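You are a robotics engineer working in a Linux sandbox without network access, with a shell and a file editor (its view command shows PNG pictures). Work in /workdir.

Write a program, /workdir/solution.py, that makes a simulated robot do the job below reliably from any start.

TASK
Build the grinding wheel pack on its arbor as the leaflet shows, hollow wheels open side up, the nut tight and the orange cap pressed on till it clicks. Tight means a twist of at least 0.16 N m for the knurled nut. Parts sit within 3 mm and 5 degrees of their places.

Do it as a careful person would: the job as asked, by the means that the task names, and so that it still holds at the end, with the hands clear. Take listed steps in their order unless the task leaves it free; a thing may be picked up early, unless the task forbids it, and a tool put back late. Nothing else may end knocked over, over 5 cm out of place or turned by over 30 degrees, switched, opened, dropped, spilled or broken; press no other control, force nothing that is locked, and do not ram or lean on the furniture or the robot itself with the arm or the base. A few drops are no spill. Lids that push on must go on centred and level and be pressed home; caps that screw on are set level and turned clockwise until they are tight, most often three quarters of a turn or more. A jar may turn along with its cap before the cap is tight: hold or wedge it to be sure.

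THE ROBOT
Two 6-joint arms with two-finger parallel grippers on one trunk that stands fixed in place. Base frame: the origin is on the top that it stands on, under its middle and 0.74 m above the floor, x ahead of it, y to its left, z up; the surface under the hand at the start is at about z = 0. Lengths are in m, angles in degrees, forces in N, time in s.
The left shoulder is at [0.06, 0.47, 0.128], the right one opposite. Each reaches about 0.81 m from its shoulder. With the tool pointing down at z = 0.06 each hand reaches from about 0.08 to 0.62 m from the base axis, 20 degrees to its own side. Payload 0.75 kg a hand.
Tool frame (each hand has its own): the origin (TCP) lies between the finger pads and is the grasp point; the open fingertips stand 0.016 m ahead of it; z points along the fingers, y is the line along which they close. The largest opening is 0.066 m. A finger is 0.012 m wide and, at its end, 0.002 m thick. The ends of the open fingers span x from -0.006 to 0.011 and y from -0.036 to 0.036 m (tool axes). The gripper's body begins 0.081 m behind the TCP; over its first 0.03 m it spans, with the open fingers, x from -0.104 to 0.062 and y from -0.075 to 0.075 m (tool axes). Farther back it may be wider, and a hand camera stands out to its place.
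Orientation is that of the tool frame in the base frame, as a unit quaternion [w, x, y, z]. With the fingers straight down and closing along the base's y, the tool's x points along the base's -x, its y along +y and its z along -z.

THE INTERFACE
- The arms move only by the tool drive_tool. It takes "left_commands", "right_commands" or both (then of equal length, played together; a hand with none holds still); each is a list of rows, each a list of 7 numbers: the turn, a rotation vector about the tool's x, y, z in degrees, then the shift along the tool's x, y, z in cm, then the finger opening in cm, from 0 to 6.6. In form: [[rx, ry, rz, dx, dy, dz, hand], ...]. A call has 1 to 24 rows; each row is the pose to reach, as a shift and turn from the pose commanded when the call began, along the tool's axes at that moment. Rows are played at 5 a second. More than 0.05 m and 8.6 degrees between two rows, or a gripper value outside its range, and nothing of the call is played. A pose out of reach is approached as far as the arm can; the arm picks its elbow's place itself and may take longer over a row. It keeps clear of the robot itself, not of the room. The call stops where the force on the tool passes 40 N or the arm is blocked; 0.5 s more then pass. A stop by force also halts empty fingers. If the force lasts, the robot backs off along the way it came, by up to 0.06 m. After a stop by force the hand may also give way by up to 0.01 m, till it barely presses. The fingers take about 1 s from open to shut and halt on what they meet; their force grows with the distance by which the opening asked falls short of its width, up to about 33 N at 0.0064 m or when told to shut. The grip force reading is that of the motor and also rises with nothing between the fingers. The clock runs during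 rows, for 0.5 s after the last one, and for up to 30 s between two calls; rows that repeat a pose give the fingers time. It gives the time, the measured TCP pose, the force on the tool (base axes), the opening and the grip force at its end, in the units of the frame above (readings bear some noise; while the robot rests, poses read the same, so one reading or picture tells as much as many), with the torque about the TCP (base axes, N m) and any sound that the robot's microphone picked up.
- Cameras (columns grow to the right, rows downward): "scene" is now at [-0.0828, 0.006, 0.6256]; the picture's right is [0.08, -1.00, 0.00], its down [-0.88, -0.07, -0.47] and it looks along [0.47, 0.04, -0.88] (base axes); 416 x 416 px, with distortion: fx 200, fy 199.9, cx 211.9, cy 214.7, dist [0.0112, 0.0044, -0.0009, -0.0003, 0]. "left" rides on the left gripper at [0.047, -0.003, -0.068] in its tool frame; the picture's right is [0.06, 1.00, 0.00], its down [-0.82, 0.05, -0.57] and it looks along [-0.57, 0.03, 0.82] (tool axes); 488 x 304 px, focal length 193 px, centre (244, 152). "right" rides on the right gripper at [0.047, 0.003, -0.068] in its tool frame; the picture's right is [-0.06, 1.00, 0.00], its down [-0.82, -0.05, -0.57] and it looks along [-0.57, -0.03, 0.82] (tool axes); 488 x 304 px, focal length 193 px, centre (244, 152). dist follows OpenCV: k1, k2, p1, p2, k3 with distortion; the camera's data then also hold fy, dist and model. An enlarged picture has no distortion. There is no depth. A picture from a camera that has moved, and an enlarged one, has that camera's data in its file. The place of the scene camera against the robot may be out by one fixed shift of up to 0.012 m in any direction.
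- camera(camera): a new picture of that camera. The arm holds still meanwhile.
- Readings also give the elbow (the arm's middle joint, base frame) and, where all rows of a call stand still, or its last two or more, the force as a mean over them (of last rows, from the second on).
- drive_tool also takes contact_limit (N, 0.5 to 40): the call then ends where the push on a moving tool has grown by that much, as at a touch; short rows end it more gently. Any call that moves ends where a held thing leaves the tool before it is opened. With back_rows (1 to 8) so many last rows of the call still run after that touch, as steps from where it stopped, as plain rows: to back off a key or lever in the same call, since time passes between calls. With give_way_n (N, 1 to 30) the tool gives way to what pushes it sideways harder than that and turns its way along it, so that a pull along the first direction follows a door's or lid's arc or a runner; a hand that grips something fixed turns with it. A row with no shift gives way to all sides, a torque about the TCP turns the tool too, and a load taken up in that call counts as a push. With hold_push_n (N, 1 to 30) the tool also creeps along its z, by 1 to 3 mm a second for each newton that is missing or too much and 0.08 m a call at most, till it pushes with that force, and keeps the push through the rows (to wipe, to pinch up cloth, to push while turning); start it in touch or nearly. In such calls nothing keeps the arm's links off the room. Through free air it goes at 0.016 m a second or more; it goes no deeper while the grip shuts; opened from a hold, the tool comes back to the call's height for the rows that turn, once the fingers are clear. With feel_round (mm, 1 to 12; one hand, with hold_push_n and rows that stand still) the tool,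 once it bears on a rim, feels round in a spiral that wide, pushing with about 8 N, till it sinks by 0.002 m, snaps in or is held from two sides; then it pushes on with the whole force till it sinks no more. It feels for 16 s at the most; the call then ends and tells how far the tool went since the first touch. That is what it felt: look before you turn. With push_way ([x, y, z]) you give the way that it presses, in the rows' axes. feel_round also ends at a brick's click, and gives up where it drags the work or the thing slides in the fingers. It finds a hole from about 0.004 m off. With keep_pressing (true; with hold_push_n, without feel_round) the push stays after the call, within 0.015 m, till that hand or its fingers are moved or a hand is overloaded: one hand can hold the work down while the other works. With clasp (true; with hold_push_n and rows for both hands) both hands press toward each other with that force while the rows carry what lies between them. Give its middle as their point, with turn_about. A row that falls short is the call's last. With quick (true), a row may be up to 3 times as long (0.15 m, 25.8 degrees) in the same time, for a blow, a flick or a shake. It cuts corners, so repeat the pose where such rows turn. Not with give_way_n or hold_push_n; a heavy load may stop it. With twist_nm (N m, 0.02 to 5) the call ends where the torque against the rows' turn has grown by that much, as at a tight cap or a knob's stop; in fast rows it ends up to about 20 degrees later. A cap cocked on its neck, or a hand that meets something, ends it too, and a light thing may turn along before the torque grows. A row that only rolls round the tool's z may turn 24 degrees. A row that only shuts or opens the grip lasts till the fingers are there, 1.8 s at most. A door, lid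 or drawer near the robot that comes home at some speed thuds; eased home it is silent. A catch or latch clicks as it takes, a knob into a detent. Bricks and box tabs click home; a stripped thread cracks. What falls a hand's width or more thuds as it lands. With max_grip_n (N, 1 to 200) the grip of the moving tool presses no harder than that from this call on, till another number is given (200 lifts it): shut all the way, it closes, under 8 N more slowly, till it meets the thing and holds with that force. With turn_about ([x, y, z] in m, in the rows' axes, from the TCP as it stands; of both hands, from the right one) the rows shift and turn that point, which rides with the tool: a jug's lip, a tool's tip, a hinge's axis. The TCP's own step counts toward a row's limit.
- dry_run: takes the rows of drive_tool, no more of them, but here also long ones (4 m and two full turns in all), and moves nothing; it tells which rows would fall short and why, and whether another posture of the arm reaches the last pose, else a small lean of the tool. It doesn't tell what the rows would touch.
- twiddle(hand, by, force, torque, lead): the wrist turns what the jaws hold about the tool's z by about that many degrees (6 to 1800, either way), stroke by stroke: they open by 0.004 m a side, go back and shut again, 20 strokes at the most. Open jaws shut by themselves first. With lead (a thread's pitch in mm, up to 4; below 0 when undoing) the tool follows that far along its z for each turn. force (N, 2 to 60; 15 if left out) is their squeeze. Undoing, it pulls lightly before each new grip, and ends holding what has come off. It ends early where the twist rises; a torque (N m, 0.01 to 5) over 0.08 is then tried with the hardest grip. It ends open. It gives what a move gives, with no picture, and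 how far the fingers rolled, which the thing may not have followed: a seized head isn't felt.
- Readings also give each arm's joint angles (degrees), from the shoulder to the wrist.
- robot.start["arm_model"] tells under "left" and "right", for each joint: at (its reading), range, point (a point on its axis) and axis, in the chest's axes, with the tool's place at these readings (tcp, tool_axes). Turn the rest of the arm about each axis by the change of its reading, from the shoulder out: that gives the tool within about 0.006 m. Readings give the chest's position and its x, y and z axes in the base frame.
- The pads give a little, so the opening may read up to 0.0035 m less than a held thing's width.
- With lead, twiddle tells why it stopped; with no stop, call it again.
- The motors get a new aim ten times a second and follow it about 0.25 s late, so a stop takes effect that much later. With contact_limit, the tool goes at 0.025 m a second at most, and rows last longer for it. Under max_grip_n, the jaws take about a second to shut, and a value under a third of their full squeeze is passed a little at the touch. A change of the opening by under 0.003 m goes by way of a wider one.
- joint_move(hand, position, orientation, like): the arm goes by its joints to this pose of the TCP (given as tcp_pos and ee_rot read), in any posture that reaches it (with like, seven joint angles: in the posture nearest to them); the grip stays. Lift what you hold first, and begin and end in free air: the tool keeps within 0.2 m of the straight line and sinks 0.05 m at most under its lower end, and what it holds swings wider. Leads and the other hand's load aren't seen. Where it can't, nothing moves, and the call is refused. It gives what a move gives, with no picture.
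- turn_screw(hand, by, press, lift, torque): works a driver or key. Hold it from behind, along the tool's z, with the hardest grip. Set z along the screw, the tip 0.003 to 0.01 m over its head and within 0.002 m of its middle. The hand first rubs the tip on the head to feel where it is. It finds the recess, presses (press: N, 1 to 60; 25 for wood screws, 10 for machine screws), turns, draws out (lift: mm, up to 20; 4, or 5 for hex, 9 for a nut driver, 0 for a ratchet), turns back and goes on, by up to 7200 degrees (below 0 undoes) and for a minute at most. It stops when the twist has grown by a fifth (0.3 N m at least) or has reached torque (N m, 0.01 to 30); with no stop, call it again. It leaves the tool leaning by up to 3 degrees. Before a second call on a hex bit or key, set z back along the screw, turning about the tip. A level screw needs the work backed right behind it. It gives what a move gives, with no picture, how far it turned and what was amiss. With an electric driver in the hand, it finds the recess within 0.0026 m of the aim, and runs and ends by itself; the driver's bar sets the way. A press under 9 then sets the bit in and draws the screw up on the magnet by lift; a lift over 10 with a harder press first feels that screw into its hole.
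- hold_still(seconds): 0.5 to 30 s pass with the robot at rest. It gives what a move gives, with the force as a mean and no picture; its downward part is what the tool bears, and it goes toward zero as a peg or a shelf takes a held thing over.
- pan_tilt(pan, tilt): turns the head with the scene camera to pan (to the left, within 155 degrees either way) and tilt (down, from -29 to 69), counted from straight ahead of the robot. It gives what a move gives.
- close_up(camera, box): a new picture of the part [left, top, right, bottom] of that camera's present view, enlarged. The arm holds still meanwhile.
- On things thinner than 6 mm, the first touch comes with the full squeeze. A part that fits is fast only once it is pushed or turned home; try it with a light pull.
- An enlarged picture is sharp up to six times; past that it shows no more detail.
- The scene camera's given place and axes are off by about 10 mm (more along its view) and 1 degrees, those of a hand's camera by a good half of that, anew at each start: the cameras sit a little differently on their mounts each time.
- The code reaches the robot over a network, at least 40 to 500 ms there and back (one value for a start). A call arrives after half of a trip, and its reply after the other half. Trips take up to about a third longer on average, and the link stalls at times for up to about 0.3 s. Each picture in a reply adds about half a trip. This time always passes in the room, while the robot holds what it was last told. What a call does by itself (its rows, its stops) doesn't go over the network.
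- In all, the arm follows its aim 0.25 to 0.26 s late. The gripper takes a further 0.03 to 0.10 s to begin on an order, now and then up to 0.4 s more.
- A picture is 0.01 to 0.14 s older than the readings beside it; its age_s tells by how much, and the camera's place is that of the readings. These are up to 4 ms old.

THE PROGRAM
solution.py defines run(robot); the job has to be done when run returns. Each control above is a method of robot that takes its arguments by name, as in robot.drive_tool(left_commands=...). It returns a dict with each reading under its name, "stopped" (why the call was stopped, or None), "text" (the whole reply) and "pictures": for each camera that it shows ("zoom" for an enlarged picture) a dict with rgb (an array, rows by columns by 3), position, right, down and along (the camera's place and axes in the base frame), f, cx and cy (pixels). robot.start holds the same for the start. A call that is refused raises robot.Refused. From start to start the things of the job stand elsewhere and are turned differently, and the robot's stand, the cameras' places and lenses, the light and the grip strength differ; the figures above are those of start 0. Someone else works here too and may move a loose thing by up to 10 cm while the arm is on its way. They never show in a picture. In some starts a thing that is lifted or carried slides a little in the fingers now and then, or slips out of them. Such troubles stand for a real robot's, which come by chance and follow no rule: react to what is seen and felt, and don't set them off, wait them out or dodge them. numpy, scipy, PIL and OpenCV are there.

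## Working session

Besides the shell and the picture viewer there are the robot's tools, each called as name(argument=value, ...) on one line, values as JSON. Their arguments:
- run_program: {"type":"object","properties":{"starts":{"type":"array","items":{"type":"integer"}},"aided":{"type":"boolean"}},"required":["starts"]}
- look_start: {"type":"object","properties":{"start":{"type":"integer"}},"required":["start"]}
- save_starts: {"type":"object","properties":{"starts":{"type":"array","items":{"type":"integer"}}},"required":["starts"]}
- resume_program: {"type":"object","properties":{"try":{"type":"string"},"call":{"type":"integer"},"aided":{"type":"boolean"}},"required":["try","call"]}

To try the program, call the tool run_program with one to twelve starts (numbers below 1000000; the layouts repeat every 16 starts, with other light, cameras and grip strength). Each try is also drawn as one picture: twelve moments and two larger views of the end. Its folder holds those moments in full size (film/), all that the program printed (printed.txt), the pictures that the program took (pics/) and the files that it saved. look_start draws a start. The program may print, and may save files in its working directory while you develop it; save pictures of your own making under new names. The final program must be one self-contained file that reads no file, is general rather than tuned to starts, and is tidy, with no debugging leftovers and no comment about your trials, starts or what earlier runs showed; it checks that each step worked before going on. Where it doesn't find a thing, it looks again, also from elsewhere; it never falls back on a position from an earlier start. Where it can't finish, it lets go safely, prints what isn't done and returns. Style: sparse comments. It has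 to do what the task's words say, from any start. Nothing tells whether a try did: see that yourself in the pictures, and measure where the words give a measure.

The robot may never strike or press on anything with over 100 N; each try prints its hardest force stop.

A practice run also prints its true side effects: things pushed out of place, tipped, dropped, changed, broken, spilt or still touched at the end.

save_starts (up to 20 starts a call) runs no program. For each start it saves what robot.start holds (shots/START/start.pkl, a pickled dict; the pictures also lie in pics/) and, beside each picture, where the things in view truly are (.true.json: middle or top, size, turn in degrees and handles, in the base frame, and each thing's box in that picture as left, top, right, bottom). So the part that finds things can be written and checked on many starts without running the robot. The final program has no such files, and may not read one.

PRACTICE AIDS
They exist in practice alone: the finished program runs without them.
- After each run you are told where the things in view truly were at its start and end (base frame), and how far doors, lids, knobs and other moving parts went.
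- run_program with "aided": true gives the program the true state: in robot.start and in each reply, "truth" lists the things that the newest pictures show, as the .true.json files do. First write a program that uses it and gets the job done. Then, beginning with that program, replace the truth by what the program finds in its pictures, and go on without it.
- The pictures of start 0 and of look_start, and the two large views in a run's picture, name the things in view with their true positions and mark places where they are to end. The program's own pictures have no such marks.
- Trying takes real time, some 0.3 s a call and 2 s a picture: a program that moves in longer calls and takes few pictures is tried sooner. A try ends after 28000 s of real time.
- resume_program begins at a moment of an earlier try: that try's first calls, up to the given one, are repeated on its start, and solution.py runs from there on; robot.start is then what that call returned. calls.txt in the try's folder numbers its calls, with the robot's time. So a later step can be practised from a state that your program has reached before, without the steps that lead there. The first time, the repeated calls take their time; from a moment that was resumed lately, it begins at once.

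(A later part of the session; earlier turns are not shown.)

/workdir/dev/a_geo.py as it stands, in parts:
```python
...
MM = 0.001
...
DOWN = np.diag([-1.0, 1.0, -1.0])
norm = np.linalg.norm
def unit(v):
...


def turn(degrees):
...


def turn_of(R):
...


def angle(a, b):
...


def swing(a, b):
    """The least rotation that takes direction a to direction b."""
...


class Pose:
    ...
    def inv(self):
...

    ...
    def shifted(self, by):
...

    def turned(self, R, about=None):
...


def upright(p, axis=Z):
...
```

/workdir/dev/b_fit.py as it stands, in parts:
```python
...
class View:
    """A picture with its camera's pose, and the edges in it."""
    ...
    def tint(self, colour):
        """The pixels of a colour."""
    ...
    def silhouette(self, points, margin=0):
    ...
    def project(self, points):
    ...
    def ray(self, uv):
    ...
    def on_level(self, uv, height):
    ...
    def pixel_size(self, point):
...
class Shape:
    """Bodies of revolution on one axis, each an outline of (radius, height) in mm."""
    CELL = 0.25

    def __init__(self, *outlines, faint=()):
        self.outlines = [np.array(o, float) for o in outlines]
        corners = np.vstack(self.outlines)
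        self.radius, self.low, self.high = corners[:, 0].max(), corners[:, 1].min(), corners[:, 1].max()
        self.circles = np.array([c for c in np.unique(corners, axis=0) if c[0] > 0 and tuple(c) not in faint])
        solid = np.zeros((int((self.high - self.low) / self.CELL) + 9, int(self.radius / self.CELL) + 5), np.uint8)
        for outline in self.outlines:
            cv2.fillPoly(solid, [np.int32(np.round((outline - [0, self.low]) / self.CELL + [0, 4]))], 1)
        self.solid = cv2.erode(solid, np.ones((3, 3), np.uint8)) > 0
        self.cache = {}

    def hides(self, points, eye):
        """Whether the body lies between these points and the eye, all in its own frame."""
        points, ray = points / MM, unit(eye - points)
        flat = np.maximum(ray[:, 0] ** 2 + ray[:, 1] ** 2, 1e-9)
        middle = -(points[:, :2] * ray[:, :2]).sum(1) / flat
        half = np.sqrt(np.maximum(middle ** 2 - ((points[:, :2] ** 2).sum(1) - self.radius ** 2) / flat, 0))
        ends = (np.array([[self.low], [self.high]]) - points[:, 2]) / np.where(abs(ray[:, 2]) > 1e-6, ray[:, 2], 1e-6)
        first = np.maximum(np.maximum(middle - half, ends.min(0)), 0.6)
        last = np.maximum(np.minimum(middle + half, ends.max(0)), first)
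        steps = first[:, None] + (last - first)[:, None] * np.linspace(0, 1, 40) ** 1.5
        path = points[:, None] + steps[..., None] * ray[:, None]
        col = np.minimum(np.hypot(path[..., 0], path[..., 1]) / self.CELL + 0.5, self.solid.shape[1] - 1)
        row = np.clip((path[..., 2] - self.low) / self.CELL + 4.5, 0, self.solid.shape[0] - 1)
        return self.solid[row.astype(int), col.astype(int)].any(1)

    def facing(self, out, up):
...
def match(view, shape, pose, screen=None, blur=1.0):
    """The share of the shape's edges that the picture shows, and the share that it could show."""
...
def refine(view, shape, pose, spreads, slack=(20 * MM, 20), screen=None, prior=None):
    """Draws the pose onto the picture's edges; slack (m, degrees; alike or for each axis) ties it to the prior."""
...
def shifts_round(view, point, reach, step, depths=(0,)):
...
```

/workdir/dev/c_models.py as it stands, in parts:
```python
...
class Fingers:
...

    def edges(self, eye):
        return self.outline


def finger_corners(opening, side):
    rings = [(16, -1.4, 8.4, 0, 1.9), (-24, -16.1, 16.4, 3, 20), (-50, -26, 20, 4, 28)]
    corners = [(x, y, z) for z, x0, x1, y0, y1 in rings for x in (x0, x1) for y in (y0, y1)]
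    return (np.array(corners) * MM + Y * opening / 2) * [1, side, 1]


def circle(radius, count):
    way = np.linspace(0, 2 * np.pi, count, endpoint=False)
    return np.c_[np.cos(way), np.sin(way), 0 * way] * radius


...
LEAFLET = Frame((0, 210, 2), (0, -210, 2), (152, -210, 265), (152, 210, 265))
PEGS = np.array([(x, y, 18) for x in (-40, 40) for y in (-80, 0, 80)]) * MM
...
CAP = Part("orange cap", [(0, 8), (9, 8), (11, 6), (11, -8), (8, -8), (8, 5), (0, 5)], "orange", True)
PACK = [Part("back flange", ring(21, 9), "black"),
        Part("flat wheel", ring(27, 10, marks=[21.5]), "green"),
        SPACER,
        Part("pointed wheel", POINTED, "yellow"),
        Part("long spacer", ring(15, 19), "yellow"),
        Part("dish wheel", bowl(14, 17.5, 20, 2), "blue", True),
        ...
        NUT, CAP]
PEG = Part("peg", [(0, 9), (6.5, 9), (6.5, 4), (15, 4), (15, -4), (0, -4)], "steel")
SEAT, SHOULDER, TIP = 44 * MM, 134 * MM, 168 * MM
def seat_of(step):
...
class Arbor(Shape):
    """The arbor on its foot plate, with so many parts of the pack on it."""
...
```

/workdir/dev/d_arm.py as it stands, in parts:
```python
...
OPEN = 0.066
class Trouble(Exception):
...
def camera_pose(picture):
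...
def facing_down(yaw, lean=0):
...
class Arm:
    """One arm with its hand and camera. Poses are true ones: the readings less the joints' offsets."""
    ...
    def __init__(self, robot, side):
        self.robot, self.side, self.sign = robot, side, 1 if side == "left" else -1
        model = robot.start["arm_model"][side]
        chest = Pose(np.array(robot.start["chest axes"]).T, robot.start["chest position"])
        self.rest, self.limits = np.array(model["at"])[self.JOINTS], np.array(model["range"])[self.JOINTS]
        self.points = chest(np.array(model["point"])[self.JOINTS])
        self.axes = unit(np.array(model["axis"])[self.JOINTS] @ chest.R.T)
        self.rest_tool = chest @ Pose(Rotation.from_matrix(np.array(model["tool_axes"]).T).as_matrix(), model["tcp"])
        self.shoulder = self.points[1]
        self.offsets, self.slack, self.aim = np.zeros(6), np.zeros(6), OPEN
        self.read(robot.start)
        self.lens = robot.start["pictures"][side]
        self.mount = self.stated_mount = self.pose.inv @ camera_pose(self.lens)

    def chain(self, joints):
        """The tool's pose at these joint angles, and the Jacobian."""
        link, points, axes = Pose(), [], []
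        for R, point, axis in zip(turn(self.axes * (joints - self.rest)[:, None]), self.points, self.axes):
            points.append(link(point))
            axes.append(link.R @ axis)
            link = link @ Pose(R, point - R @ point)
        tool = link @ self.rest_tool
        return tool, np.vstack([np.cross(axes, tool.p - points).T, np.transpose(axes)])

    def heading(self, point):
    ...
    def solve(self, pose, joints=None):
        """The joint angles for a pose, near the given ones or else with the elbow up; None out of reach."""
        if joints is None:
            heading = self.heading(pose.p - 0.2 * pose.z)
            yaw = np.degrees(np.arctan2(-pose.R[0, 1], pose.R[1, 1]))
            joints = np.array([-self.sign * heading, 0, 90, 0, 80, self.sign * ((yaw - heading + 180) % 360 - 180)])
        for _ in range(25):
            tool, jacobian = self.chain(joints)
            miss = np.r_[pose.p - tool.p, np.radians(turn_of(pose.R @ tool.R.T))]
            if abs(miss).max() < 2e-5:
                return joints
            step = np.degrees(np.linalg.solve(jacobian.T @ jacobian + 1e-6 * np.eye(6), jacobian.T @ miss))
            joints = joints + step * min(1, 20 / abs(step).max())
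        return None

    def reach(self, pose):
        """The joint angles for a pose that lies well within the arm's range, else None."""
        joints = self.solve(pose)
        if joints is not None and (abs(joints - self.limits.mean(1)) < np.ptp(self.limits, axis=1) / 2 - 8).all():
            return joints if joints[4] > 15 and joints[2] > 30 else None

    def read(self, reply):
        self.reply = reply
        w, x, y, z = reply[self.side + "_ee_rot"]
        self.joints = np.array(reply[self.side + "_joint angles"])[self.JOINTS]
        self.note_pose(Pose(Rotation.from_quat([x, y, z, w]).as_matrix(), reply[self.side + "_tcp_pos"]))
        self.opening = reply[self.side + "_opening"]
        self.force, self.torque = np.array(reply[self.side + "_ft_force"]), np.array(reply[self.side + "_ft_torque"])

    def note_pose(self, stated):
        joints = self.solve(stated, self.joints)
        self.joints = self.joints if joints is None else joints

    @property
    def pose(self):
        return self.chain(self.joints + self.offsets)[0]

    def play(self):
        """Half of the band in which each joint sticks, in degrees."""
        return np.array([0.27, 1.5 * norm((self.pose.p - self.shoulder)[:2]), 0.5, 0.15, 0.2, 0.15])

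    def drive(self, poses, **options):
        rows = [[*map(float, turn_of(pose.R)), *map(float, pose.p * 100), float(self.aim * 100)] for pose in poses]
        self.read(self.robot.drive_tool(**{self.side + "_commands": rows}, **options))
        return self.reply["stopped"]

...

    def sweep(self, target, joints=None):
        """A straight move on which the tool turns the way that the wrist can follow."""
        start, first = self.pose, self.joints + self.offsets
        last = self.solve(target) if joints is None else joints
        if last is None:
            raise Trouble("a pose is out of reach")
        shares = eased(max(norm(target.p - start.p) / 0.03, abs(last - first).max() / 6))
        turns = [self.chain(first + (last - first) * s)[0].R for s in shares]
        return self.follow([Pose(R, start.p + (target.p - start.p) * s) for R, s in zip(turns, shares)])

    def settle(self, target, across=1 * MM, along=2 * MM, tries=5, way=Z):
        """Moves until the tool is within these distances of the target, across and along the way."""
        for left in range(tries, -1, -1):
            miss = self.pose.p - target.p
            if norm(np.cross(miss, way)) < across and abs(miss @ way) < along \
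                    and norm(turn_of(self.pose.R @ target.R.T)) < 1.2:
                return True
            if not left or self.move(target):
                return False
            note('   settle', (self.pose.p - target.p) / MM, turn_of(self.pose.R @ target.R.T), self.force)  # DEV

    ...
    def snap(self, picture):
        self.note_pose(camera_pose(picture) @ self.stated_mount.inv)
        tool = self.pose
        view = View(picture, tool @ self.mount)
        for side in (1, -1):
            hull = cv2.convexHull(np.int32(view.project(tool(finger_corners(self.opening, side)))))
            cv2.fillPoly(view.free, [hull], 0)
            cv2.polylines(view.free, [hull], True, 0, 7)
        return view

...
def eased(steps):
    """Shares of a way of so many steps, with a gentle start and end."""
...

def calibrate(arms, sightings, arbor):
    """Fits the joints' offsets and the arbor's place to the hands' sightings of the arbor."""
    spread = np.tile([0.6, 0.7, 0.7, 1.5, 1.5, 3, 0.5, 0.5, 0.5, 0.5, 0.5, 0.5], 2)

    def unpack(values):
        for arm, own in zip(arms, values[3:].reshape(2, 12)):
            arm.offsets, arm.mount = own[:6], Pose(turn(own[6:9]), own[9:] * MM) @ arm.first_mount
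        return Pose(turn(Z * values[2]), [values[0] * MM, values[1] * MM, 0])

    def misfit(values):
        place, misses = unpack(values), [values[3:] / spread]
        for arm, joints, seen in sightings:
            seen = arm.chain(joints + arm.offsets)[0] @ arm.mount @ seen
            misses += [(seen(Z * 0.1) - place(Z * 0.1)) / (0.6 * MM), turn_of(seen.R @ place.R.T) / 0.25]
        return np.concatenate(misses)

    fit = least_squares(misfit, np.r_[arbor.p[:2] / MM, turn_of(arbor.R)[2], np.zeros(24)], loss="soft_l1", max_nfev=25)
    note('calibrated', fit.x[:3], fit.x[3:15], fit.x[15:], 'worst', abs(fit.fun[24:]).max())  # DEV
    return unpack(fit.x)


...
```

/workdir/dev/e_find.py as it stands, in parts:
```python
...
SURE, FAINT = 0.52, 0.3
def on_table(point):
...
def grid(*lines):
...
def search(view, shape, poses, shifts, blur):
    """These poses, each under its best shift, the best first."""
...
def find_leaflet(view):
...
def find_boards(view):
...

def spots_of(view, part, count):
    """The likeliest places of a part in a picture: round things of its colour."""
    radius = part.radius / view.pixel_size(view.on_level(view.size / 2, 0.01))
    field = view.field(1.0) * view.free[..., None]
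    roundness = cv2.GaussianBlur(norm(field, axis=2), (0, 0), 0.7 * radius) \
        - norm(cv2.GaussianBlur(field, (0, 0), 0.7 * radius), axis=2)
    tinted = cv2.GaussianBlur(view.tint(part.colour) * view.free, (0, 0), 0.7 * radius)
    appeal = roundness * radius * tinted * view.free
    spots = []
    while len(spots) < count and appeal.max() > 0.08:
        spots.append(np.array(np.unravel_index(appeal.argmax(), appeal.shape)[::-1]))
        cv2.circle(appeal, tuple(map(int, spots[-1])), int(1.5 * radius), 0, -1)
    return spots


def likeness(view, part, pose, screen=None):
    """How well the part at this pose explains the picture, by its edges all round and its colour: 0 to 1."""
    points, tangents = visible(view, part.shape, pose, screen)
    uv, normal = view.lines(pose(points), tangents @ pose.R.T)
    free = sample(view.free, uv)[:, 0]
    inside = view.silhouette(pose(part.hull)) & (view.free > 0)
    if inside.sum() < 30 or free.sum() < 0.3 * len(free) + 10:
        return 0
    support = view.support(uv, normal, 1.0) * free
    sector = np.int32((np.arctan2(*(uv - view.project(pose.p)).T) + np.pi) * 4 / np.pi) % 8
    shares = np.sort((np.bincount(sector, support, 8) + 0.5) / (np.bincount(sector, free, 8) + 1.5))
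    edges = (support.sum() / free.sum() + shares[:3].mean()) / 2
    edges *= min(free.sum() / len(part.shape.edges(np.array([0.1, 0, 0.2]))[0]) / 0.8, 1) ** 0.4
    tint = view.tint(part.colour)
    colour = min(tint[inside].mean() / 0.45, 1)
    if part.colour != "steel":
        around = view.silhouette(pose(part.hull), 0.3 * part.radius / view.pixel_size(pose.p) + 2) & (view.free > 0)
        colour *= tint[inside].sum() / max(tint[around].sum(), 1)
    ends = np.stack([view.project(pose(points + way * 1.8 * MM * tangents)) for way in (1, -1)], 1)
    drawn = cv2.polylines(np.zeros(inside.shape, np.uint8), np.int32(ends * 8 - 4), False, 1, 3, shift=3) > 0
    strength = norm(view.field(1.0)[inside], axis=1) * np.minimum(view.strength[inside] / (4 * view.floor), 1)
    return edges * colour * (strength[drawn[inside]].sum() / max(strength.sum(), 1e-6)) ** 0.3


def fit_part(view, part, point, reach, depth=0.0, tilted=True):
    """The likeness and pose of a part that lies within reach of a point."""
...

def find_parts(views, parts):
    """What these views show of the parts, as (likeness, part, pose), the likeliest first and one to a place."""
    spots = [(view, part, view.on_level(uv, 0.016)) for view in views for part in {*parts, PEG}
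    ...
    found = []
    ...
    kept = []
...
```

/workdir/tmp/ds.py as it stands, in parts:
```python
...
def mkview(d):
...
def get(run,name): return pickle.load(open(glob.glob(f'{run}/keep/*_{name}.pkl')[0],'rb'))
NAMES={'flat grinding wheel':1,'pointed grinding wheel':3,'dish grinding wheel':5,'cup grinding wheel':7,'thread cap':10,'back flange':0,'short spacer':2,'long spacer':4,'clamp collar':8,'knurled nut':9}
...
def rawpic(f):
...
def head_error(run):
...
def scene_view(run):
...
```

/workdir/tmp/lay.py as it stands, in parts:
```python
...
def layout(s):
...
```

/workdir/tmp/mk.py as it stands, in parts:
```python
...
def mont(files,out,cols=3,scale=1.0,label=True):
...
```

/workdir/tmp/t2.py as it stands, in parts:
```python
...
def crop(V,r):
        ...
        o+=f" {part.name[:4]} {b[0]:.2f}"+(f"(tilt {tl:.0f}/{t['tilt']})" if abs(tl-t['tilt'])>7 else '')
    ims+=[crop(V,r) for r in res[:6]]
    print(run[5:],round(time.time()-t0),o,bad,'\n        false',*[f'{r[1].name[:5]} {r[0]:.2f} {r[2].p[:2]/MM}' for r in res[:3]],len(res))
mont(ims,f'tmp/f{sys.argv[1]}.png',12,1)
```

```bash
cd /workdir && python3 - <<'E'
s=open('dev/c_models.py').read()
s=s.replace('[(0, 9), (6.5, 9), (6.5, 4), (15, 4), (15, -4), (0, -4)]','[(0, 8), (6, 8), (6, 3), (13.3, 3), (13.3, -3), (0, -3)]')
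open('dev/c_models.py','w').write(s)

s=open('dev/b_fit.py').read()
s=s.replace('''        solid = np.zeros((int((self.high - self.low) / self.CELL) + 9, int(self.radius / self.CELL) + 5), np.uint8)
        for outline in self.outlines:
            cv2.fillPoly(solid, [np.int32(np.round((outline - [0, self.low]) / self.CELL + [0, 4]))], 1)
        self.solid = cv2.erode(solid, np.ones((3, 3), np.uint8)) > 0
        self.cache = {}
''','''        solid = np.zeros((int((self.high - self.low + 2 * self.RIM) / self.CELL), int((self.radius + self.RIM) / self.CELL)), np.uint8)
        for outline in self.outlines:
            cv2.fillPoly(solid, [np.int32(np.round((outline - [0, self.low - self.RIM]) / self.CELL))], 1)
        self.solid = cv2.erode(solid, np.ones((3, 3), np.uint8)) > 0
        self.gaps = cv2.distanceTransform(1 - solid, cv2.DIST_L2, 5) * self.CELL * MM
        self.cache = {}

    def cells(self, points):
        """The cells of the section that points (in mm) fall in, and how far beyond its border they lie."""
        row = (points[..., 2] - self.low + self.RIM) / self.CELL + 0.5
        col = np.hypot(points[..., 0], points[..., 1]) / self.CELL + 0.5
        cell = np.clip(row, 0, self.solid.shape[0] - 1), np.minimum(col, self.solid.shape[1] - 1)
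        return (cell[0].astype(int), cell[1].astype(int)), np.hypot(row - cell[0], col - cell[1]) * self.CELL

    def distance(self, points):
        cell, beyond = self.cells(points / MM)
        return self.gaps[cell] + 0.7 * beyond * MM
''')
s=s.replace('''        path = points[:, None] + steps[..., None] * ray[:, None]
        col = np.minimum(np.hypot(path[..., 0], path[..., 1]) / self.CELL + 0.5, self.solid.shape[1] - 1)
        row = np.clip((path[..., 2] - self.low) / self.CELL + 4.5, 0, self.solid.shape[0] - 1)
        return self.solid[row.astype(int), col.astype(int)].any(1)
''','''        return self.solid[self.cells(points[:, None] + steps[..., None] * ray[:, None])[0]].any(1)
''')
s=s.replace("    CELL = 0.25\n","    CELL, RIM = 0.25, 30\n")
open('dev/b_fit.py','w').write(s)

s=open('dev/e_find.py').read()
a=s.index('def spots_of'); b=s.index('def likeness')
s=s[:a]+'''def find_arbor(view, shape, guess, reach, depth, tilt, yaw):
    """The match and pose of the arbor, sought so many degrees round a guess."""
    middle = guess(Z * 0.04)
    turns = grid(*(np.linspace(-limit, limit, 2 * int(np.ceil(limit / 4)) + 1) for limit in (tilt, tilt, yaw)))
    shifts = shifts_round(view, middle, reach, max(3 * view.pixel_size(middle), reach / 14),
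                          np.linspace(-depth, depth, 2 * int(np.ceil(depth / (8 * MM))) + 1))
    poses = search(view, shape, [guess.turned(R, middle) for R in turn(turns)], shifts, 3)[:5]
    fits = [refine(view, shape, pose, [5, 4, 3, 3, 2, 2, 1.5, 1, 1]) for pose in poses]
    return max(((match(view, shape, pose)[0], pose) for pose in fits), key=lambda fit: fit[0])


def spots_of(view, part):
    """Round things of a part's colour in a picture, as (appeal, pixel)."""
    radius = part.radius / view.pixel_size(view.on_level(view.size / 2, 0.01))
    field = view.field(1.0) * view.free[..., None]
    roundness = cv2.GaussianBlur(norm(field, axis=2), (0, 0), 0.7 * radius) \\
        - norm(cv2.GaussianBlur(field, (0, 0), 0.7 * radius), axis=2)
    tinted = cv2.GaussianBlur(view.tint(part.colour) * view.free, (0, 0), 0.7 * radius)
    appeal = roundness * radius * tinted * view.free
    spots = []
    while len(spots) < 12 and appeal.max() > 0.08:
        spots.append((appeal.max(), np.array(np.unravel_index(appeal.argmax(), appeal.shape)[::-1])))
        cv2.circle(appeal, tuple(map(int, spots[-1][1])), int(1.5 * radius), 0, -1)
    return spots


'''+s[b:]
a=s.index('def find_parts')
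s=s[:a]+'''def overlap(part, point, other, place):
    return norm((point - place)[:2]) < 0.7 * (part.radius + other.radius)


def find_parts(views, parts):
    """What these views show of the parts, as (likeness, part, pose), the likeliest first and one to a place."""
    spots = []
    for part in {*parts, PEG}:
        seen = [(appeal * min(1, (view.size / 2 - abs(uv - view.size / 2)).min() / 50), view, view.on_level(uv, 0.016))
                for view in views for appeal, uv in spots_of(view, part)]
        own = []
        for _, view, point in sorted(seen, key=lambda spot: -spot[0]):
            if on_table(point) and all(norm(point - other) > part.radius for _, _, other in own):
                own.append((part, view, point))
        spots += own[:30 if part.colour == "steel" else 4]
    fits = [(*fit_part(view, part, point, 0.6 * part.radius + 3 * MM, 0, False), part) for part, view, point in spots]
    for part in set(parts):
        taken = [(kind, pose.p) for score, pose, kind in fits if score > (0.4 if kind is PEG else SURE)]
        if part.hollow or sum(kind is part for kind, _ in taken) < parts.count(part):
            open_spots = [(view, point) for kind, view, point in spots if kind is part
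                          and not any(other is not part and overlap(part, point, other, at) for other, at in taken)]
            fits += [(*fit_part(view, part, point, 0.6 * part.radius + 3 * MM), part) for view, point in open_spots[:8]]
    kept = []
    for score, pose, part in sorted(fits, key=lambda fit: -fit[0]):
        if score > FAINT and not any(overlap(part, pose.p, other, place.p) for _, other, place in kept):
            kept.append((score, part, pose))
    return [fit for fit in kept if fit[1] is not PEG]
'''
open('dev/e_find.py','w').write(s)
s=open('tmp/t2.py').read()
s=s.replace("    ims+=[crop(V,r) for r in res[:6]]\n","").replace("mont(ims,f'tmp/f{sys.argv[1]}.png',12,1)\n","").replace("'\\n        false'","' | false'")
open('tmp/t2.py','w').write(s)
E
(OMP_NUM_THREADS=1 python3 tmp/t2.py 0 > tmp/a.txt & OMP_NUM_THREADS=1 python3 tmp/t2.py 1 > tmp/b.txt; wait); cat tmp/a.txt tmp/b.txt
cat > tmp/t6.py <<'E'
from ds import *
from e_find import *
import time
S=Arbor(0)
for run in sorted(glob.glob('runs/01[12]_start*')):
    A=Pose(*get(run,'arbor')); j=rawpic(sorted(glob.glob(run+'/pics/*zoom.png'))[3][:-4]); v=View(j,camera_pose(j)); t0=time.time()
    m,P=find_arbor(v,S,Pose(p=A.p),0.025,0.035,0,12); E=A@P.inv
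    sv=scene_view(run); sv.pose=E@head_error(run).inv@sv.pose; T=[t for t in get(run,'truth') if t['name']=='peg board']; o=''
    for B in find_boards(sv):
        t=min(T,key=lambda t:norm(B.p-t['centre'])); o+=f" {(B.p-t['centre'])[:2]/MM} {round((turn_of(B.R)[2]-t['yaw'])%180-90,1)}"
    print(run[5:],'yaw',round(turn_of(A.R)[2],1),round(m,2),'err',turn_of(E.R),'old',turn_of(head_error(run).R),o,round(time.time()-t0,1))
E
python3 tmp/t6.py
```

```text
011_start0 9  back 0.65 flat 0.65 shor 0.63 poin 0.58 dish 0.71 shor 0.60 cup  0.73 clam 0.65 knur 0.55 oran 0.72  MISS long spacer  | false 0
011_start15 9  back 0.62 flat 0.65 shor 0.61 poin 0.60 long 0.64 dish 0.73 shor 0.60 cup  0.70 clam 0.63 knur 0.40 oran 0.60(tilt 4/180)   | false 0
012_start10 8  back 0.59 flat 0.59 shor 0.59 poin 0.57 long 0.43 dish 0.66 shor 0.61 cup  0.61 clam 0.59 knur 0.42(tilt 9/0) oran 0.60(tilt 16/0)   | false 0
012_start2 8  back 0.63 flat 0.60 shor 0.66 poin 0.56 long 0.54 dish 0.76 shor 0.55 cup  0.72 clam 0.61 knur 0.57 oran 0.66   | false 0
012_start6 8  back 0.57 flat 0.61 shor 0.62 poin 0.57 long 0.60 dish 0.61 shor 0.57 cup  0.65 clam 0.54 knur 0.41 oran 0.56   | false 0
012_start9 8  back 0.65 flat 0.62 shor 0.64 poin 0.57 long 0.53(tilt 9/23) dish 0.70 shor 0.59 cup  0.71 clam 0.63 knur 0.48 oran 0.63   | false 0
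011_start13 10  back 0.65 flat 0.65 shor 0.63 poin 0.60 long 0.44 dish 0.61 shor 0.57 cup  0.69 clam 0.62 knur 0.45 oran 0.59(tilt 17/0)   | false 0
012_start1 9  back 0.62 flat 0.60 shor 0.62 poin 0.57 long 0.69 dish 0.57 shor 0.60 cup  0.70 clam 0.67 knur 0.54(tilt 12/0) oran 0.63   | false 0
012_start14 8  back 0.63 flat 0.69 shor 0.63 poin 0.55 long 0.56 dish 0.66 shor 0.57 cup  0.72 clam 0.57 knur 0.52 oran 0.62   | false 0
012_start5 8  back 0.61 flat 0.66 shor 0.64 poin 0.57 long 0.65 dish 0.72 shor 0.61 cup  0.71 clam 0.64 knur 0.54 oran 0.61   | false 0
012_start8 7  back 0.53 flat 0.64 shor 0.61 poin 0.54 long 0.66 dish 0.54 shor 0.57 cup  0.70 clam 0.55 knur 0.55 oran 0.71   | false 0
011_start0 yaw 1.4 0.65 err [ 0.5 -0.6  1.4] old [ 0.5 -0.6  1.4]  [-1.3  4.6] 1.0 [-10.6  -0.1] 1.6 0.6
011_start13 yaw -0.5 0.6 err [ 0.6 -0.8 -0.4] old [ 0.6 -0.8 -0.4]  [-2.5  1.8] -0.5 [-0.4 -1.4] -0.9 0.6
011_start15 yaw 0.4 0.65 err [ 0.1 -0.9  0.2] old [ 0.1 -0.9  0.2]  [-3.1  2.9] -0.1 [-5.5 -1.1] 0.4 0.6
012_start1 yaw -0.0 0.69 err [-0.   0.7  0.4] old [-0.   0.7  0.4]  [-2.4 -1. ] 0.5 [-2.7  2. ] -0.6 0.8
012_start10 yaw -0.0 0.62 err [-0.8 -0.5 -0.6] old [-0.8 -0.5 -0.6]  [-0.1 -4.5] 0.2 [ 0.4 -1.3] -0.2 0.6
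012_start14 yaw 0.3 0.6 err [-0.7 -0.6  0.2] old [-0.7 -0.6  0.2]  [-4.6  1.6] 0.3 [-5.6 -0.9] 0.6 0.8
012_start2 yaw 3.9 0.66 err [-0.2 -0.3  3.8] old [-0.1 -0.3  3.8]  [-11.4  -0.6] 3.7 [15.9 -3.1] 4.3 0.8
012_start5 yaw -1.4 0.61 err [ 0.1 -0.1 -1.4] old [ 0.1 -0.1 -1.4]  [-1.1 -2.4] -1.7 [ 7.9 -3.4] -1.5 0.5
012_start6 yaw 0.3 0.6 err [ 0.9 -0.9 -0.2] old [ 0.9 -0.9 -0.2]  [-2.2 -1.9] -0.1 [1.  0.9] -0.1 0.7
012_start8 yaw -0.2 0.67 err [ 0.2 -0.9 -0.7] old [ 0.2 -0.9 -0.7]  [-0.2 -3.2] -0.1 [-1.2 -0.2] -0.0 0.8
012_start9 yaw 0.1 0.66 err [-0.8 -0.8  0.1] old [-0.8 -0.8  0.1]  [-1.9 -0.8] 0.1 [-1.2  2.4] -0.1 0.5
```

```bash
cd /workdir
python3 - <<'E'
s=open('dev/d_arm.py').read()
s=s.replace('''        """The tool's pose at these joint angles, and the Jacobian."""''','''        """The tool's pose at these joint angles, the Jacobian, and the joints' places."""''')
s=s.replace('''np.vstack([np.cross(axes, tool.p - points).T, np.transpose(axes)])''','''np.vstack([np.cross(axes, tool.p - points).T, np.transpose(axes)]), points''')
s=s.replace("tool, jacobian = self.chain(joints)","tool, jacobian, _ = self.chain(joints)")
s=s.replace('''        self.offsets, self.slack, self.aim = np.zeros(6), np.zeros(6), OPEN
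''','''        self.offsets, self.slack, self.aim, self.load = np.zeros(6), np.zeros(6), OPEN, None
''')
a=s.index('    def reach(self'); b=s.index('    def read(self')
s=s[:a]+'''    def reach(self, pose):
        """The joint angles for a pose that lies well within the arm's range, else None."""
        if norm(pose.p - 0.2 * pose.z - self.shoulder) < 0.59:
            joints = self.solve(pose)
            if joints is not None and self.allows(joints):
                return joints

    def allows(self, joints):
        inside = abs(joints - self.limits.mean(1)) < np.ptp(self.limits, axis=1) / 2 - 7
        return inside.all() and joints[2] > 28 and abs(joints[3]) < 100 and joints[4] > 14

    @staticmethod
    def strain(joints):
        """How awkward a posture is."""
        return (0.15 * max(55 - joints[2], 0) + 0.15 * max(joints[2] - 135, 0) + 0.15 * max(35 - joints[4], 0)
                + 0.015 * abs(joints[3]) + 0.008 * abs(joints[5]))

'''+s[b:]
a=s.index('    def sweep(self'); b=s.index('    def settle(self')
s=s[:a]+'''    def arc(self, first, last):
        """The postures of an even swing between two."""
        way = norm(self.chain(first)[0].p - self.chain(last)[0].p)
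        return [first + (last - first) * s for s in eased(max(way / 0.03, abs(last - first).max() / 6))]

'''+s[b:]
s=s.replace('''    def play(self):''','''    @property
    def posture(self):
        return self.joints + self.offsets

    def play(self):''')
s=s.replace("return self.chain(self.joints + self.offsets)[0]","return self.chain(self.posture)[0]")
s=s.replace('''            hull = cv2.convexHull(np.int32(view.project(tool(finger_corners(self.opening, side)))))
            cv2.fillPoly(view.free, [hull], 0)
            cv2.polylines(view.free, [hull], True, 0, 7)
''','''            view.free[view.silhouette(tool(finger_points(self.opening, side)), 3)] = 0
''')
s=s.replace('''def calibrate(arms, sightings, arbor):''','''def calibrate(arms, sightings, arbor, yaw):''')
s=s.replace("[values[3:] / spread]","[values[3:] / spread, [(values[2] - yaw) / 0.3]]").replace("fit.fun[24:]","fit.fun[25:]")
s=s.replace("turn_of(arbor.R)[2], np.zeros(24)]","yaw, np.zeros(24)]")
open('dev/d_arm.py','w').write(s)

s=open('dev/c_models.py').read()
a=s.index('def finger_corners'); b=s.index('def circle')
s=s[:a]+'''def finger_points(opening, side):
    sections = np.array([(-52, -26, 20, 4, 28), (-24, -16.1, 16.4, 3, 20), (16, -1.4, 8.4, 0, 1.9)])
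    z = np.array([16, 12, 8, 3, -3, -10, -17, -24, -33, -42, -52])
    x0, x1, y0, y1 = (np.interp(z, sections[:, 0], column) for column in sections.T[1:])
    points = np.vstack([np.c_[x, y, z] for x in (x0, (x0 + x1) / 2, x1) for y in (y0, y1)])
    return (points * MM + Y * opening / 2) * [1, side, 1]


'''+s[b:]
open('dev/c_models.py','w').write(s)
E
cat > dev/f_room.py <<'E'
from e_find import *  # DEV


def box_skin(low, high):
    points = grid(*(np.linspace(a, b, (b - a) // 16 + 2) for a, b in zip(low, high)))
    return points[((points == low) | (points == high)).any(1)] * MM


def box_gap(points, low, high):
    return norm(points - np.clip(points, np.multiply(low, MM), np.multiply(high, MM)), axis=1)


def drum(radius, low, high):
    return np.vstack([circle(radius, 16) + Z * z for z in (low, high)]) * MM


HAND = np.vstack([box_skin((-104, -75, -125), (62, 75, -81)), box_skin((30, -22, -81), (66, 22, -60))])
POLE = Shape([(0, 0), (30, 0), (30, 600), (0, 600)]), upright(np.zeros(3), np.array([-0.14, 0, 0.6]))
FOOT = Shape([(0, 0), (55, 0), (55, 14), (35, 14), (35, 50), (0, 50)]), Pose()
BASES = [(Shape([(0, 0), (108, 0), (108, 20), (78, 20), (78, 190), (0, 190)]), Pose(p=[0.06, y, 0])) for y in (0.47, -0.47)]


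class Thing:
    """A part and its pose: in the room, or in the tool's frame while a hand holds it."""

    def __init__(self, part, pose):
        self.part, self.pose = part, pose


class Room:
    """What stands where."""

    def __init__(self):
        self.arbor = self.leaflet = None
        self.stack, self.boards, self.pegs, self.things = Arbor(0), [], [], []

    def floor_gaps(self, points):
        gaps = [points[:, 2]] + [box_gap(board.inv(points), (-75, -115, -9), (75, 115, 10)) for board in self.boards]
        if self.arbor:
            gaps.append(box_gap(self.arbor.inv(points), (-45, -50, -9), (45, 50, 11)))
        return np.min(gaps + [PEG.shape.distance(points - peg + 3 * MM * Z) for peg in self.pegs], 0)

    def side_gaps(self, points, skip=None):
        bodies = [POLE, FOOT, *BASES] + [(thing.part.shape, thing.pose) for thing in self.things if thing is not skip]
        if self.arbor:
            bodies.append((self.stack, self.arbor))
        gaps = [shape.distance(pose.inv(points)) for shape, pose in bodies]
        if self.leaflet:
            local = self.leaflet.inv(points)
            front = local @ unit(np.array([-265, 0, 152]))
            gaps.append(np.maximum(front, box_gap(local, (0, -210, 0), (193, 210, 265))) - 8 * MM)
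        return np.min(gaps, 0)

    def gaps(self, arm, joints, opening, load=None, skip=None):
        """How far the arm keeps from the floor, and from all that stands on it."""
        tool, _, places = arm.chain(joints)
        slim = [finger_points(opening, 1), finger_points(opening, -1)] + ([load.pose(load.part.hull)] if load else [])
        slim, links = tool(np.vstack(slim)), np.linspace(0, 1, 7)[:, None]
        links = np.vstack([places[4] + 0.07 * tool.z * links, places[4] + (places[2] - places[4]) * links])
        points = np.vstack([slim, tool(HAND), links])
        padding = np.repeat([0, 4 * MM, 50 * MM], [len(slim), len(HAND), len(links)])
        return (self.floor_gaps(points) - padding).min(), (self.side_gaps(points, skip) - padding).min()

    def support(self, point):
        """The height of what lies under a point."""
        if any(norm((point - peg)[:2]) < 8 * MM for peg in self.pegs):
            return 18 * MM
        return 10 * MM if self.floor_gaps(np.array([[*point[:2], 5 * MM]]))[0] < 1e-6 else 0.0

    def in_sight(self, eye, point, radius):
        """Whether a thing at this point shows clear of the arbor."""
        share = np.linspace(0.05, 1, 40)[:, None]
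        return (self.stack.distance(self.arbor.inv(point + (eye - point) * share)) > 0.6 * radius * (1 - share[:, 0])).all()

    def blank(self, view):
        """Rules out what shows the leaflet, the arbor or the robot."""
        hulls = [self.leaflet(LEAFLET.corners), POLE[1](drum(24, 0, 450)), drum(55, 0, 10)]
        hulls += [pose(drum(*size)) for _, pose in BASES for size in ((110, 0, 20), (78, 0, 170))]
        hulls += [self.arbor(drum(o[:, 0].max(), o[:, 1].min(), o[:, 1].max())) for o in self.stack.outlines[1:]]
        hulls += [self.arbor(drum(22, 31, 44)), self.arbor(drum(10, 44, 168))]
        for hull in hulls:
            ahead = view.pose.inv(hull)[:, 2] > 0.02
            if ahead.sum() > 2:
                view.free[view.silhouette(hull[ahead], 2)] = 0
        return view
E
cat > dev/g_plan.py <<'E'
from f_room import *  # DEV

PAD = np.array([3, 0, 9]) * MM  # the middle of the finger pads, in the tool frame
STANDOFF = 0.07
HOVER = 12 * MM


def spread_for(part):
    return min(2 * part.radius + 14 * MM, OPEN)


def tilt_of(part, axis):
    tilt = angle(axis, Z)
    return tilt if part.hollow else min(tilt, 180 - tilt)


def backed(pose, distance):
    return pose.shifted(-distance * pose.z)


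class Planner:
    """Chooses grasps, ways onto the arbor, resting places and routes."""

    def __init__(self, room, arms):
        self.room, self.arms, self.known = room, arms, {}

    def free(self, arm, pose, opening, margin, load=None, skip=None):
        """The joint angles for a pose that is in reach and clear of everything, else None."""
        joints = arm.reach(pose)
        if joints is not None and min(self.room.gaps(arm, joints, opening, load, skip)) > margin:
            return joints

    def route(self, arm, goal):
        """Postures that lead to the goal, with the arm raised on the way as far as need be."""
        def gap(joints):
            return min(self.room.gaps(arm, joints, max(arm.opening, 0.02), arm.load))

        start, up = arm.posture, -np.eye(6)[1]
        ends = [(arm.chain(joints)[0].p, gap(joints)) for joints in (start, goal)]
        legs = {}

        def leg(first, last):
            key = (*first, *last)
            if key not in legs:
                legs[key] = arm.arc(first, last) if abs(first - last).max() > 0.01 else []
                for joints in legs[key]:
                    at = arm.chain(joints)[0].p
                    needed = min([20 * MM] + [own - 1.5 * MM + 0.12 * norm(at - end) for end, own in ends])
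                    if joints[1] < arm.limits[1, 0] + 5 or gap(joints) < needed:
                        legs[key] = None
                        break
            return legs[key]

        lifts = sorted(grid([0, 6, 12, 20, 30, 45], [0, 6, 12, 20, 30, 45]).tolist(), key=sum)
        for fold in (0, 25):
            for first, last in lifts:
                tuck = fold * (np.eye(6)[2] + up)
                stops = [start, start + first * up + tuck, goal + last * up + tuck, goal]
                if all(leg(a, b) is not None for a, b in ((stops[0], stops[1]), (stops[2], stops[3]), (stops[1], stops[2]))):
                    return [joints for a, b in zip(stops, stops[1:]) for joints in leg(a, b)]
        raise Trouble("there is no free way")

    def mounting(self, arm, step, load):
        """The best way to bring a held part onto the arbor: its cost and the tool's poses over the tip and at its lowest."""
        part, room = load.part, self.room
        axis = load.pose.z if part.hollow or load.pose.z[2] < 0 else -load.pose.z
        if angle(axis, -Z) > 62:
            return None
        level = swing(DOWN @ axis, Z) @ DOWN
        stack, opening = Arbor.after(step), 2 * part.radius + 5 * MM
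        fingers = np.vstack([finger_points(opening, 1), finger_points(opening, -1)])
        fingers, hand = ((points - load.pose.p) @ level.T for points in (fingers, HAND))
        low = top = TIP + part.height / 2 + HOVER
        while low > seat_of(step) + part.height / 2 and stack.distance(fingers + Z * (low - MM)).min() > 2.5 * MM \
                and (stack.distance(hand + Z * (low - MM)).min() > 7 * MM and hand[:, 2].min() + low > 0.04):
            low -= MM
        if low + part.height / 2 > TIP and part is not CAP:
            return None
        options = []
        for yaw in arm.heading(room.arbor.p) + np.arange(-180, 180, 20):
            R = turn(Z * yaw) @ level
            poses = [Pose(R, room.arbor(Z * height) - R @ load.pose.p) for height in (top, low)]
            joints = [arm.reach(poses[0])]
            joints += [None if joints[0] is None else arm.reach(poses[1])]
            if joints[1] is not None and abs(joints[0] - joints[1]).max() < 40:
                options.append((max(map(arm.strain, joints)), poses, joints))
        for cost, poses, joints in sorted(options, key=lambda option: option[0]):
            if min(room.gaps(arm, joints[0], opening)) > 0 and room.gaps(arm, joints[1], opening)[1] > 0:
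                return (cost + 0.03 * (low - seat_of(step) - part.height / 2) / MM, *poses)

    def sequel(self, arm, step, lean):
        """What it will cost to go on with a part that is gripped at this lean to its axis."""
        part = PACK[step]
        if not part.hollow and abs(lean) > 90:
            lean = (lean + 360) % 360 - 180
        if (arm, step, lean) not in self.known:
            way = self.mounting(arm, step, Thing(part, Pose(facing_down(0, lean).T, PAD)))
            self.known[arm, step, lean] = way[0] if way else 20 if abs(lean) < 60 else 35 if abs(lean) < 145 else np.inf
        return self.known[arm, step, lean]

    def grasp(self, thing, step, near=None):
        """The best grasp of a thing: its cost, the arm and the tool's pose. An arm that is near keeps its posture if it can."""
        part, axis = thing.part, thing.pose.z
        axis = axis if part.hollow or axis[2] > 0 else -axis
        frame = turn(Z * np.degrees(np.arctan2(axis[1], axis[0]))) @ turn(Y * angle(axis, Z))
        wide = part.outline[part.outline[:, 0] == part.shape.radius, 1] * MM
        waist = thing.pose.p + axis * (wide.min() if part.hollow and part is not CAP else 0)
        options = []
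        for arm in self.arms:
            for spin, lean in grid(np.arange(0, 360, 15), np.arange(-180, 180, 7.5)):
                R = frame @ facing_down(spin, lean)
                if R[2, 2] < -0.62 and abs(R[2, 1]) < 0.42:
                    cost = self.sequel(arm, step, lean) + 0.03 * angle(R[:, 2], -Z) + 12 * abs(R[2, 1])
                    cost += 5 * norm(waist - arm.shoulder)
                    if near:
                        cost += 0.04 * norm(turn_of(R @ arm.pose.R.T)) if arm is near else 6
                    options.append((cost, arm, Pose(R, waist - R @ PAD)))
        best = np.inf, None, None
        for cost, arm, tool in sorted(options, key=lambda option: option[0]):
            if cost >= best[0]:
                break
            joints = arm.reach(tool)
            if joints is not None and cost + arm.strain(joints) < best[0]:
                extra, tool = self.fitted(arm, thing, tool, waist)
                if cost + arm.strain(joints) + extra < best[0]:
                    best = cost + arm.strain(joints) + extra, arm, tool
        return best if best[1] else None

    def fitted(self, arm, thing, tool, waist):
        """Raises a grasp till the fingers clear the floor; with what that and the things around it cost."""
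        part, room = thing.part, self.room
        fingers = np.vstack([finger_points(opening, side) for side in (1, -1)
                             for opening in np.linspace(2 * part.radius, spread_for(part), 3)])
        most = 3 * MM if part.hollow and part is not CAP else part.height / 2 + 1 * MM
        lifts = [lift for lift in np.arange(0, most, 0.5 * MM) if room.floor_gaps(tool(fingers) + Z * lift).min() > 2.5 * MM]
        if not lifts:
            return np.inf, None
        tool, gaps = tool.shifted(Z * lifts[0]), []
        for distance in (0, 0.025, STANDOFF):
            joints = arm.reach(backed(tool, distance))
            floor, side = (0, 0) if joints is None else room.gaps(arm, joints, spread_for(part), skip=thing)
            if floor < 2 * MM or side < 2.5 * MM:
                return np.inf, None
            gaps.append(side)
        hidden = not room.in_sight((backed(tool, STANDOFF) @ arm.mount).p, waist, part.radius)
        return 0.6 * lifts[0] / MM + 0.4 * max(18 - min(gaps) / MM, 0) + 15 * hidden, tool

    def resting(self, arm, step):
        """The tool's pose for setting the held part down on free table, as near upright as it can be put."""
        part, room, load = arm.load.part, self.room, arm.load
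        tilts = {lean: tilt_of(part, facing_down(0, lean) @ load.pose.z) for lean in np.arange(-40, 46, 2.5)}
        standing = min(tilts.values()) < 22
        leans = sorted(tilts, key=lambda lean: abs(tilts[lean] - (0 if standing else 88)) + 0.2 * abs(lean))[:4:3]
        spots = grid(np.arange(-0.01, 0.5, 0.025), np.arange(-0.42, 0.43, 0.025), [5 * MM])
        room_at = np.minimum(room.side_gaps(spots), room.floor_gaps(spots + 0.05 * Z) * 0 + 1)
        for board in room.boards:
            room_at = np.minimum(room_at, box_gap(board.inv(spots), (-75, -115, 0), (75, 115, 10)))
        room_at = np.minimum(room_at, norm((spots - room.arbor.p)[:, :2], axis=1) - 0.09)
        cost = norm(spots - arm.pose.p, axis=1) * 0.3 + abs(norm(spots - arm.shoulder, axis=1) - 0.38) - 3 * np.minimum(room_at, 0.09)
        for spot in spots[[i for i in np.argsort(cost) if room_at[i] > part.radius + 20 * MM][:25]]:
            for lean, yaw in grid(leans, arm.heading(spot) + np.array([0, 45, -45, 90, -90, 135, -135])):
                R = facing_down(yaw, lean)
                lowest = (load.pose(part.hull) @ R.T)[:, 2].min()
                tool = Pose(R, [*(spot - R @ load.pose.p)[:2], 1.5 * MM - lowest])
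                if self.free(arm, tool, spread_for(part), 1 * MM) is None \
                        or self.free(arm, tool.shifted(0.04 * Z), spread_for(part), 10 * MM, load) is None:
                    continue
                axis = (tool @ load.pose).z
                lying = upright([*spot[:2], part.radius], axis * [1, 1, 0])
                if standing or self.grasp(Thing(part, lying), step):
                    return tool
        raise Trouble("there is no place to set it down")

    def vantage(self, point, radius):
        """An arm and its posture for a look at a point."""
        for height, lean in ((0.12, 0), (0.12, 20), (0.16, 20), (0.2, 20), (0.14, 35), (0.2, 35)):
            for arm in sorted(self.arms, key=lambda arm: norm(point - arm.shoulder)):
                for yaw in arm.heading(point) + np.array([0, 40, -40, 80, -80, 120, -120]):
                    tool = backed(Pose(facing_down(yaw, lean), point), height)
                    joints = self.free(arm, tool, OPEN, 15 * MM)
                    if joints is not None and self.room.in_sight((tool @ arm.mount).p, point, radius):
                        return arm, joints
E
python3 - <<'E'
s=open('/workdir/dev/c_models.py').read()
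s=s.replace('''    def edges(self, eye):
        points, tangents = [], []
        along = np.linspace(-0.92''','''    @staticmethod
    @lru_cache(None)
    def after(steps):
        return Arbor(steps)

    def edges(self, eye):
        points, tangents = [], []
        along = np.linspace(-0.92''')
open('/workdir/dev/c_models.py','w').write(s)
s=open('/workdir/dev/a_geo.py').read()
open('/workdir/dev/a_geo.py','w').write('from functools import lru_cache\n\n'+s)
E
cat > tmp/t7.py <<'E'
from ds import *
from g_plan import *
from lay import layout
import time, types
np.set_printoptions(precision=0)
def world(s):
    st=pickle.load(open(f'shots/{s}/start.pkl','rb')); robot=types.SimpleNamespace(start=st); arms=[Arm(robot,x) for x in('left','right')]
    run=glob.glob(f'runs/01[12]_start{s}')[0]; room=Room(); room.arbor=Pose(p=get(run,'arbor')[1]); v=scene_view(run); room.leaflet=find_leaflet(v)
    T=get(run,'truth')+layout(s); room.boards=[Pose(turn(Z*(t['yaw']+90)),[*t['centre'][:2],0]) for t in get(run,'truth') if t['name']=='peg board']; room.pegs=np.vstack([b(PEGS) for b in room.boards])
    H={t['name']:h for t,z,h in get(run,'hover')}
    for t in T:
        if t['name'] in NAMES and not any(norm(o.pose.p-t['centre'])<0.01 for o in room.things):
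            part=PACK[NAMES[t['name']]]; P=Pose(p=t['centre'])
            if t['tilt']: P=Pose(fit_part(mkview(H[t['name']]),part,P.p,0.015,0.008)[1].R,P.p)
            room.things.append(Thing(part,P))
    return room,arms
if __name__=='__main__':
  for s in map(int,sys.argv[1:]):
    room,arms=world(s); pl=Planner(room,arms); print('start',s,room.arbor.p/MM); t0=time.time()
    for step,part in enumerate(PACK):
        room.stack=Arbor.after(step); th=[t for t in room.things if t.part is part]
        if not th: print('  none',part.name); continue
        th=th[0]; g=pl.grasp(th,step)
        if g is None: print('  NO GRASP',part.name,th.pose.p/MM)
        else:
            c,arm,tool=g; load=Thing(part,tool.inv@th.pose); m=pl.mounting(arm,step,load); q=arm.reach(tool); room.things.remove(th)
            o=f'drop {((m[2]@load.pose).p[2]-seat_of(step)-part.height/2)/MM:.0f} {arm.reach(m[1])}' if m else 'REGRASP'
            if not m:
                arm.load=load; arm.joints=q; r=pl.resting(arm,step); o+=f' {r.p/MM} tilt {angle((r@load.pose).z,Z):.0f} {arm.reach(r)}'; arm.load=None
            if c>8 or s==int(sys.argv[1]): print(f'  {part.name:14s} {c:.1f} {arm.side[0]} psi {angle(load.pose.z,-Z)*np.sign(-load.pose.z[0]):.0f} toolz {angle(tool.z,-Z):.0f} {q} hold {load.pose.p/MM}',o)
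    print('  time',round(time.time()-t0))
E
(OMP_NUM_THREADS=1 python3 tmp/t7.py 0 1 2 5 6 8 > tmp/a.txt 2>&1 & OMP_NUM_THREADS=1 python3 tmp/t7.py 9 10 13 14 15 > tmp/b.txt 2>&1; wait); cat tmp/a.txt tmp/b.txt
```

```text
start 0 [265.  -7.   0.]
  back flange    4.3 r psi 15 toolz 15 [ 50.  14. 112.  10.  40. -32.] hold [3. 0. 9.] drop 35 [66. 19. 72. -0. 74. -0.]
  flat wheel     3.4 l psi 15 toolz 15 [ 68.   2. 130.   3.  33. -10.] hold [3. 0. 9.] drop 26 [67. 22. 67. -0. 76. -0.]
  short spacer   6.2 l psi 15 toolz 15 [ 34.  -3. 134.  11.  35. -35.] hold [ 4.  0. 14.] drop 11 [67. 22. 66. -0. 77. -0.]
  pointed wheel  2.8 l psi 15 toolz 15 [ 51.   3. 128.  -3.  34.   8.] hold [3. 0. 9.] drop 6 [67. 22. 67. -0. 76. -0.]
  long spacer    9.8 r psi -15 toolz 15 [53. 48. 55. 14. 82. 66.] hold [3. 0. 9.] drop 7 [ 60.  25.  62.  14.  87. 114.]
  dish wheel     3.2 l psi -30 toolz 30 [ 31.   5. 135.   0.  70.   1.] hold [ 0.  0. 13.] drop -0 [ 55.  24.  68.  29.  80. 106.]
  short spacer   5.3 r psi 7 toolz 7 [ 38.  16. 107.  -4.  50.  26.] hold [ 4. -0. 13.] drop 5 [66. 25. 60. -0. 87. -0.]
  cup wheel      1.9 r psi 7 toolz 7 [ 74.  -3. 136.   0.  39.  -1.] hold [ 4. -0. 15.] drop -0 [66. 26. 58. -0. 88. -0.]
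  clamp collar   2.4 l psi 7 toolz 7 [ 59.  -4. 136.   0.  40.  -2.] hold [3. 0. 9.] drop 15 [67. 29. 55. -0. 88. -0.]
  knurled nut    3.6 r psi -23 toolz 23 [ 55.   3. 135.  -2.  65.  -4.] hold [ 3. -0. 10.] drop -0 [57. 29. 56. 23. 94. 92.]
  orange cap     44.0 r psi -98 toolz 44 [  42.   33.   94.   43.   76. -143.] hold [ 4.  0. 10.] REGRASP [ 116. -114.   22.] tilt 88 [ 81.  18. 107.  -0.  64.  -0.]
  time 23
start 1 [167.  -8.   0.]
  NO GRASP long spacer [103.   0.  10.]
  time 23
start 2 [123. -12.   0.]
  time 17
start 5 [275. -12.   0.]
  knurled nut    13.0 r psi 45 toolz 45 [  46.   23.  112.   67.   41. -111.] hold [ 5. -0. 11.] drop -0 [ 78.  11.  93. -44.  55.  72.]
  time 21
start 6 [270.  41.   0.]
  time 16
start 8 [118. -11.   0.]
  orange cap     44.7 r psi 142 toolz 39 [105.  18. 120. -52.  52. -56.] hold [ 1.  0. 12.] REGRASP [ 242. -152.   22.] tilt 97 [  39.   11.  134.   75.   42. -129.]
  time 17
start 9 [219.  41.   0.]
  back flange    3.6 r psi 15 toolz 15 [ 82.   7. 123.   4.  35. -11.] hold [3. 0. 9.] drop 35 [73. 26. 61. -0. 78. -0.]
  flat wheel     3.4 l psi 15 toolz 15 [ 66.   1. 131.  -3.  33.   9.] hold [3. 0. 9.] drop 26 [70.  9. 86.  0. 70. -0.]
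  short spacer   6.3 l psi -15 toolz 15 [ 36.   6. 123.  -3.  65.  -8.] hold [ 2.  0. 13.] drop 27 [ 64.  27.  59.  12. 103.  56.]
  pointed wheel  2.8 l psi 15 toolz 15 [ 46.  -2. 135.  -1.  32.   2.] hold [3. 0. 9.] drop 6 [70.  9. 86.  0. 70. -0.]
  long spacer    5.1 l psi -0 toolz 24 [ 86.  45.  63. -20.  86. -38.] hold [3. 0. 9.] drop -0 [70. 20. 68. -0. 92. -0.]
  dish wheel     1.6 l psi -8 toolz 8 [ 78.   1. 133.   0.  54.   2.] hold [ 2.  0. 14.] drop -0 [ 70.  27.  57.  -0. 103.  -0.]
  short spacer   5.9 r psi 8 toolz 8 [ 67.  -2. 133.   4.  43. -26.] hold [ 4. -0. 13.] drop 5 [73. 34. 46. -0. 92. -0.]
  cup wheel      3.0 l psi 0 toolz 0 [ 58.  46.  58.  -0.  76. -32.] hold [ 3.  0. 15.] drop -0 [70. 20. 66. -0. 93. -0.]
  clamp collar   1.9 l psi -0 toolz 0 [ 58.  -2. 134.   0.  49.  -2.] hold [3. 0. 9.] drop 15 [70. 20. 69. -0. 91. -0.]
  knurled nut    2.7 l psi -0 toolz 0 [ 54.  34.  81.  -0.  65. -21.] hold [3. 0. 9.] drop -0 [70. 20. 68. -0. 92. -0.]
  orange cap     5.7 r psi -30 toolz 30 [ 85.   5. 136.   5.  69.   7.] hold [ 1. -0. 12.] drop 0 [ 62.  27.  62.  29.  81. 107.]
  time 16
start 10 [271. -13.   0.]
  time 16
start 13 [269. -10.   0.]
  knurled nut    11.4 r psi -45 toolz 45 [43. 35. 90. 50. 68. 62.] hold [ 2.  0. 10.] drop -0 [48. 30. 64. 45. 92. 82.]
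  time 22
start 14 [115. -10.   0.]
  time 19
start 15 [266.  -8.   0.]
  orange cap     44.7 r psi 142 toolz 39 [ 45.  28. 102.  55.  35.  87.] hold [ 1. -0. 12.] REGRASP [ 363. -278.   22.] tilt 97 [  11.   10.  136.   76.   42. -130.]
  time 17
```

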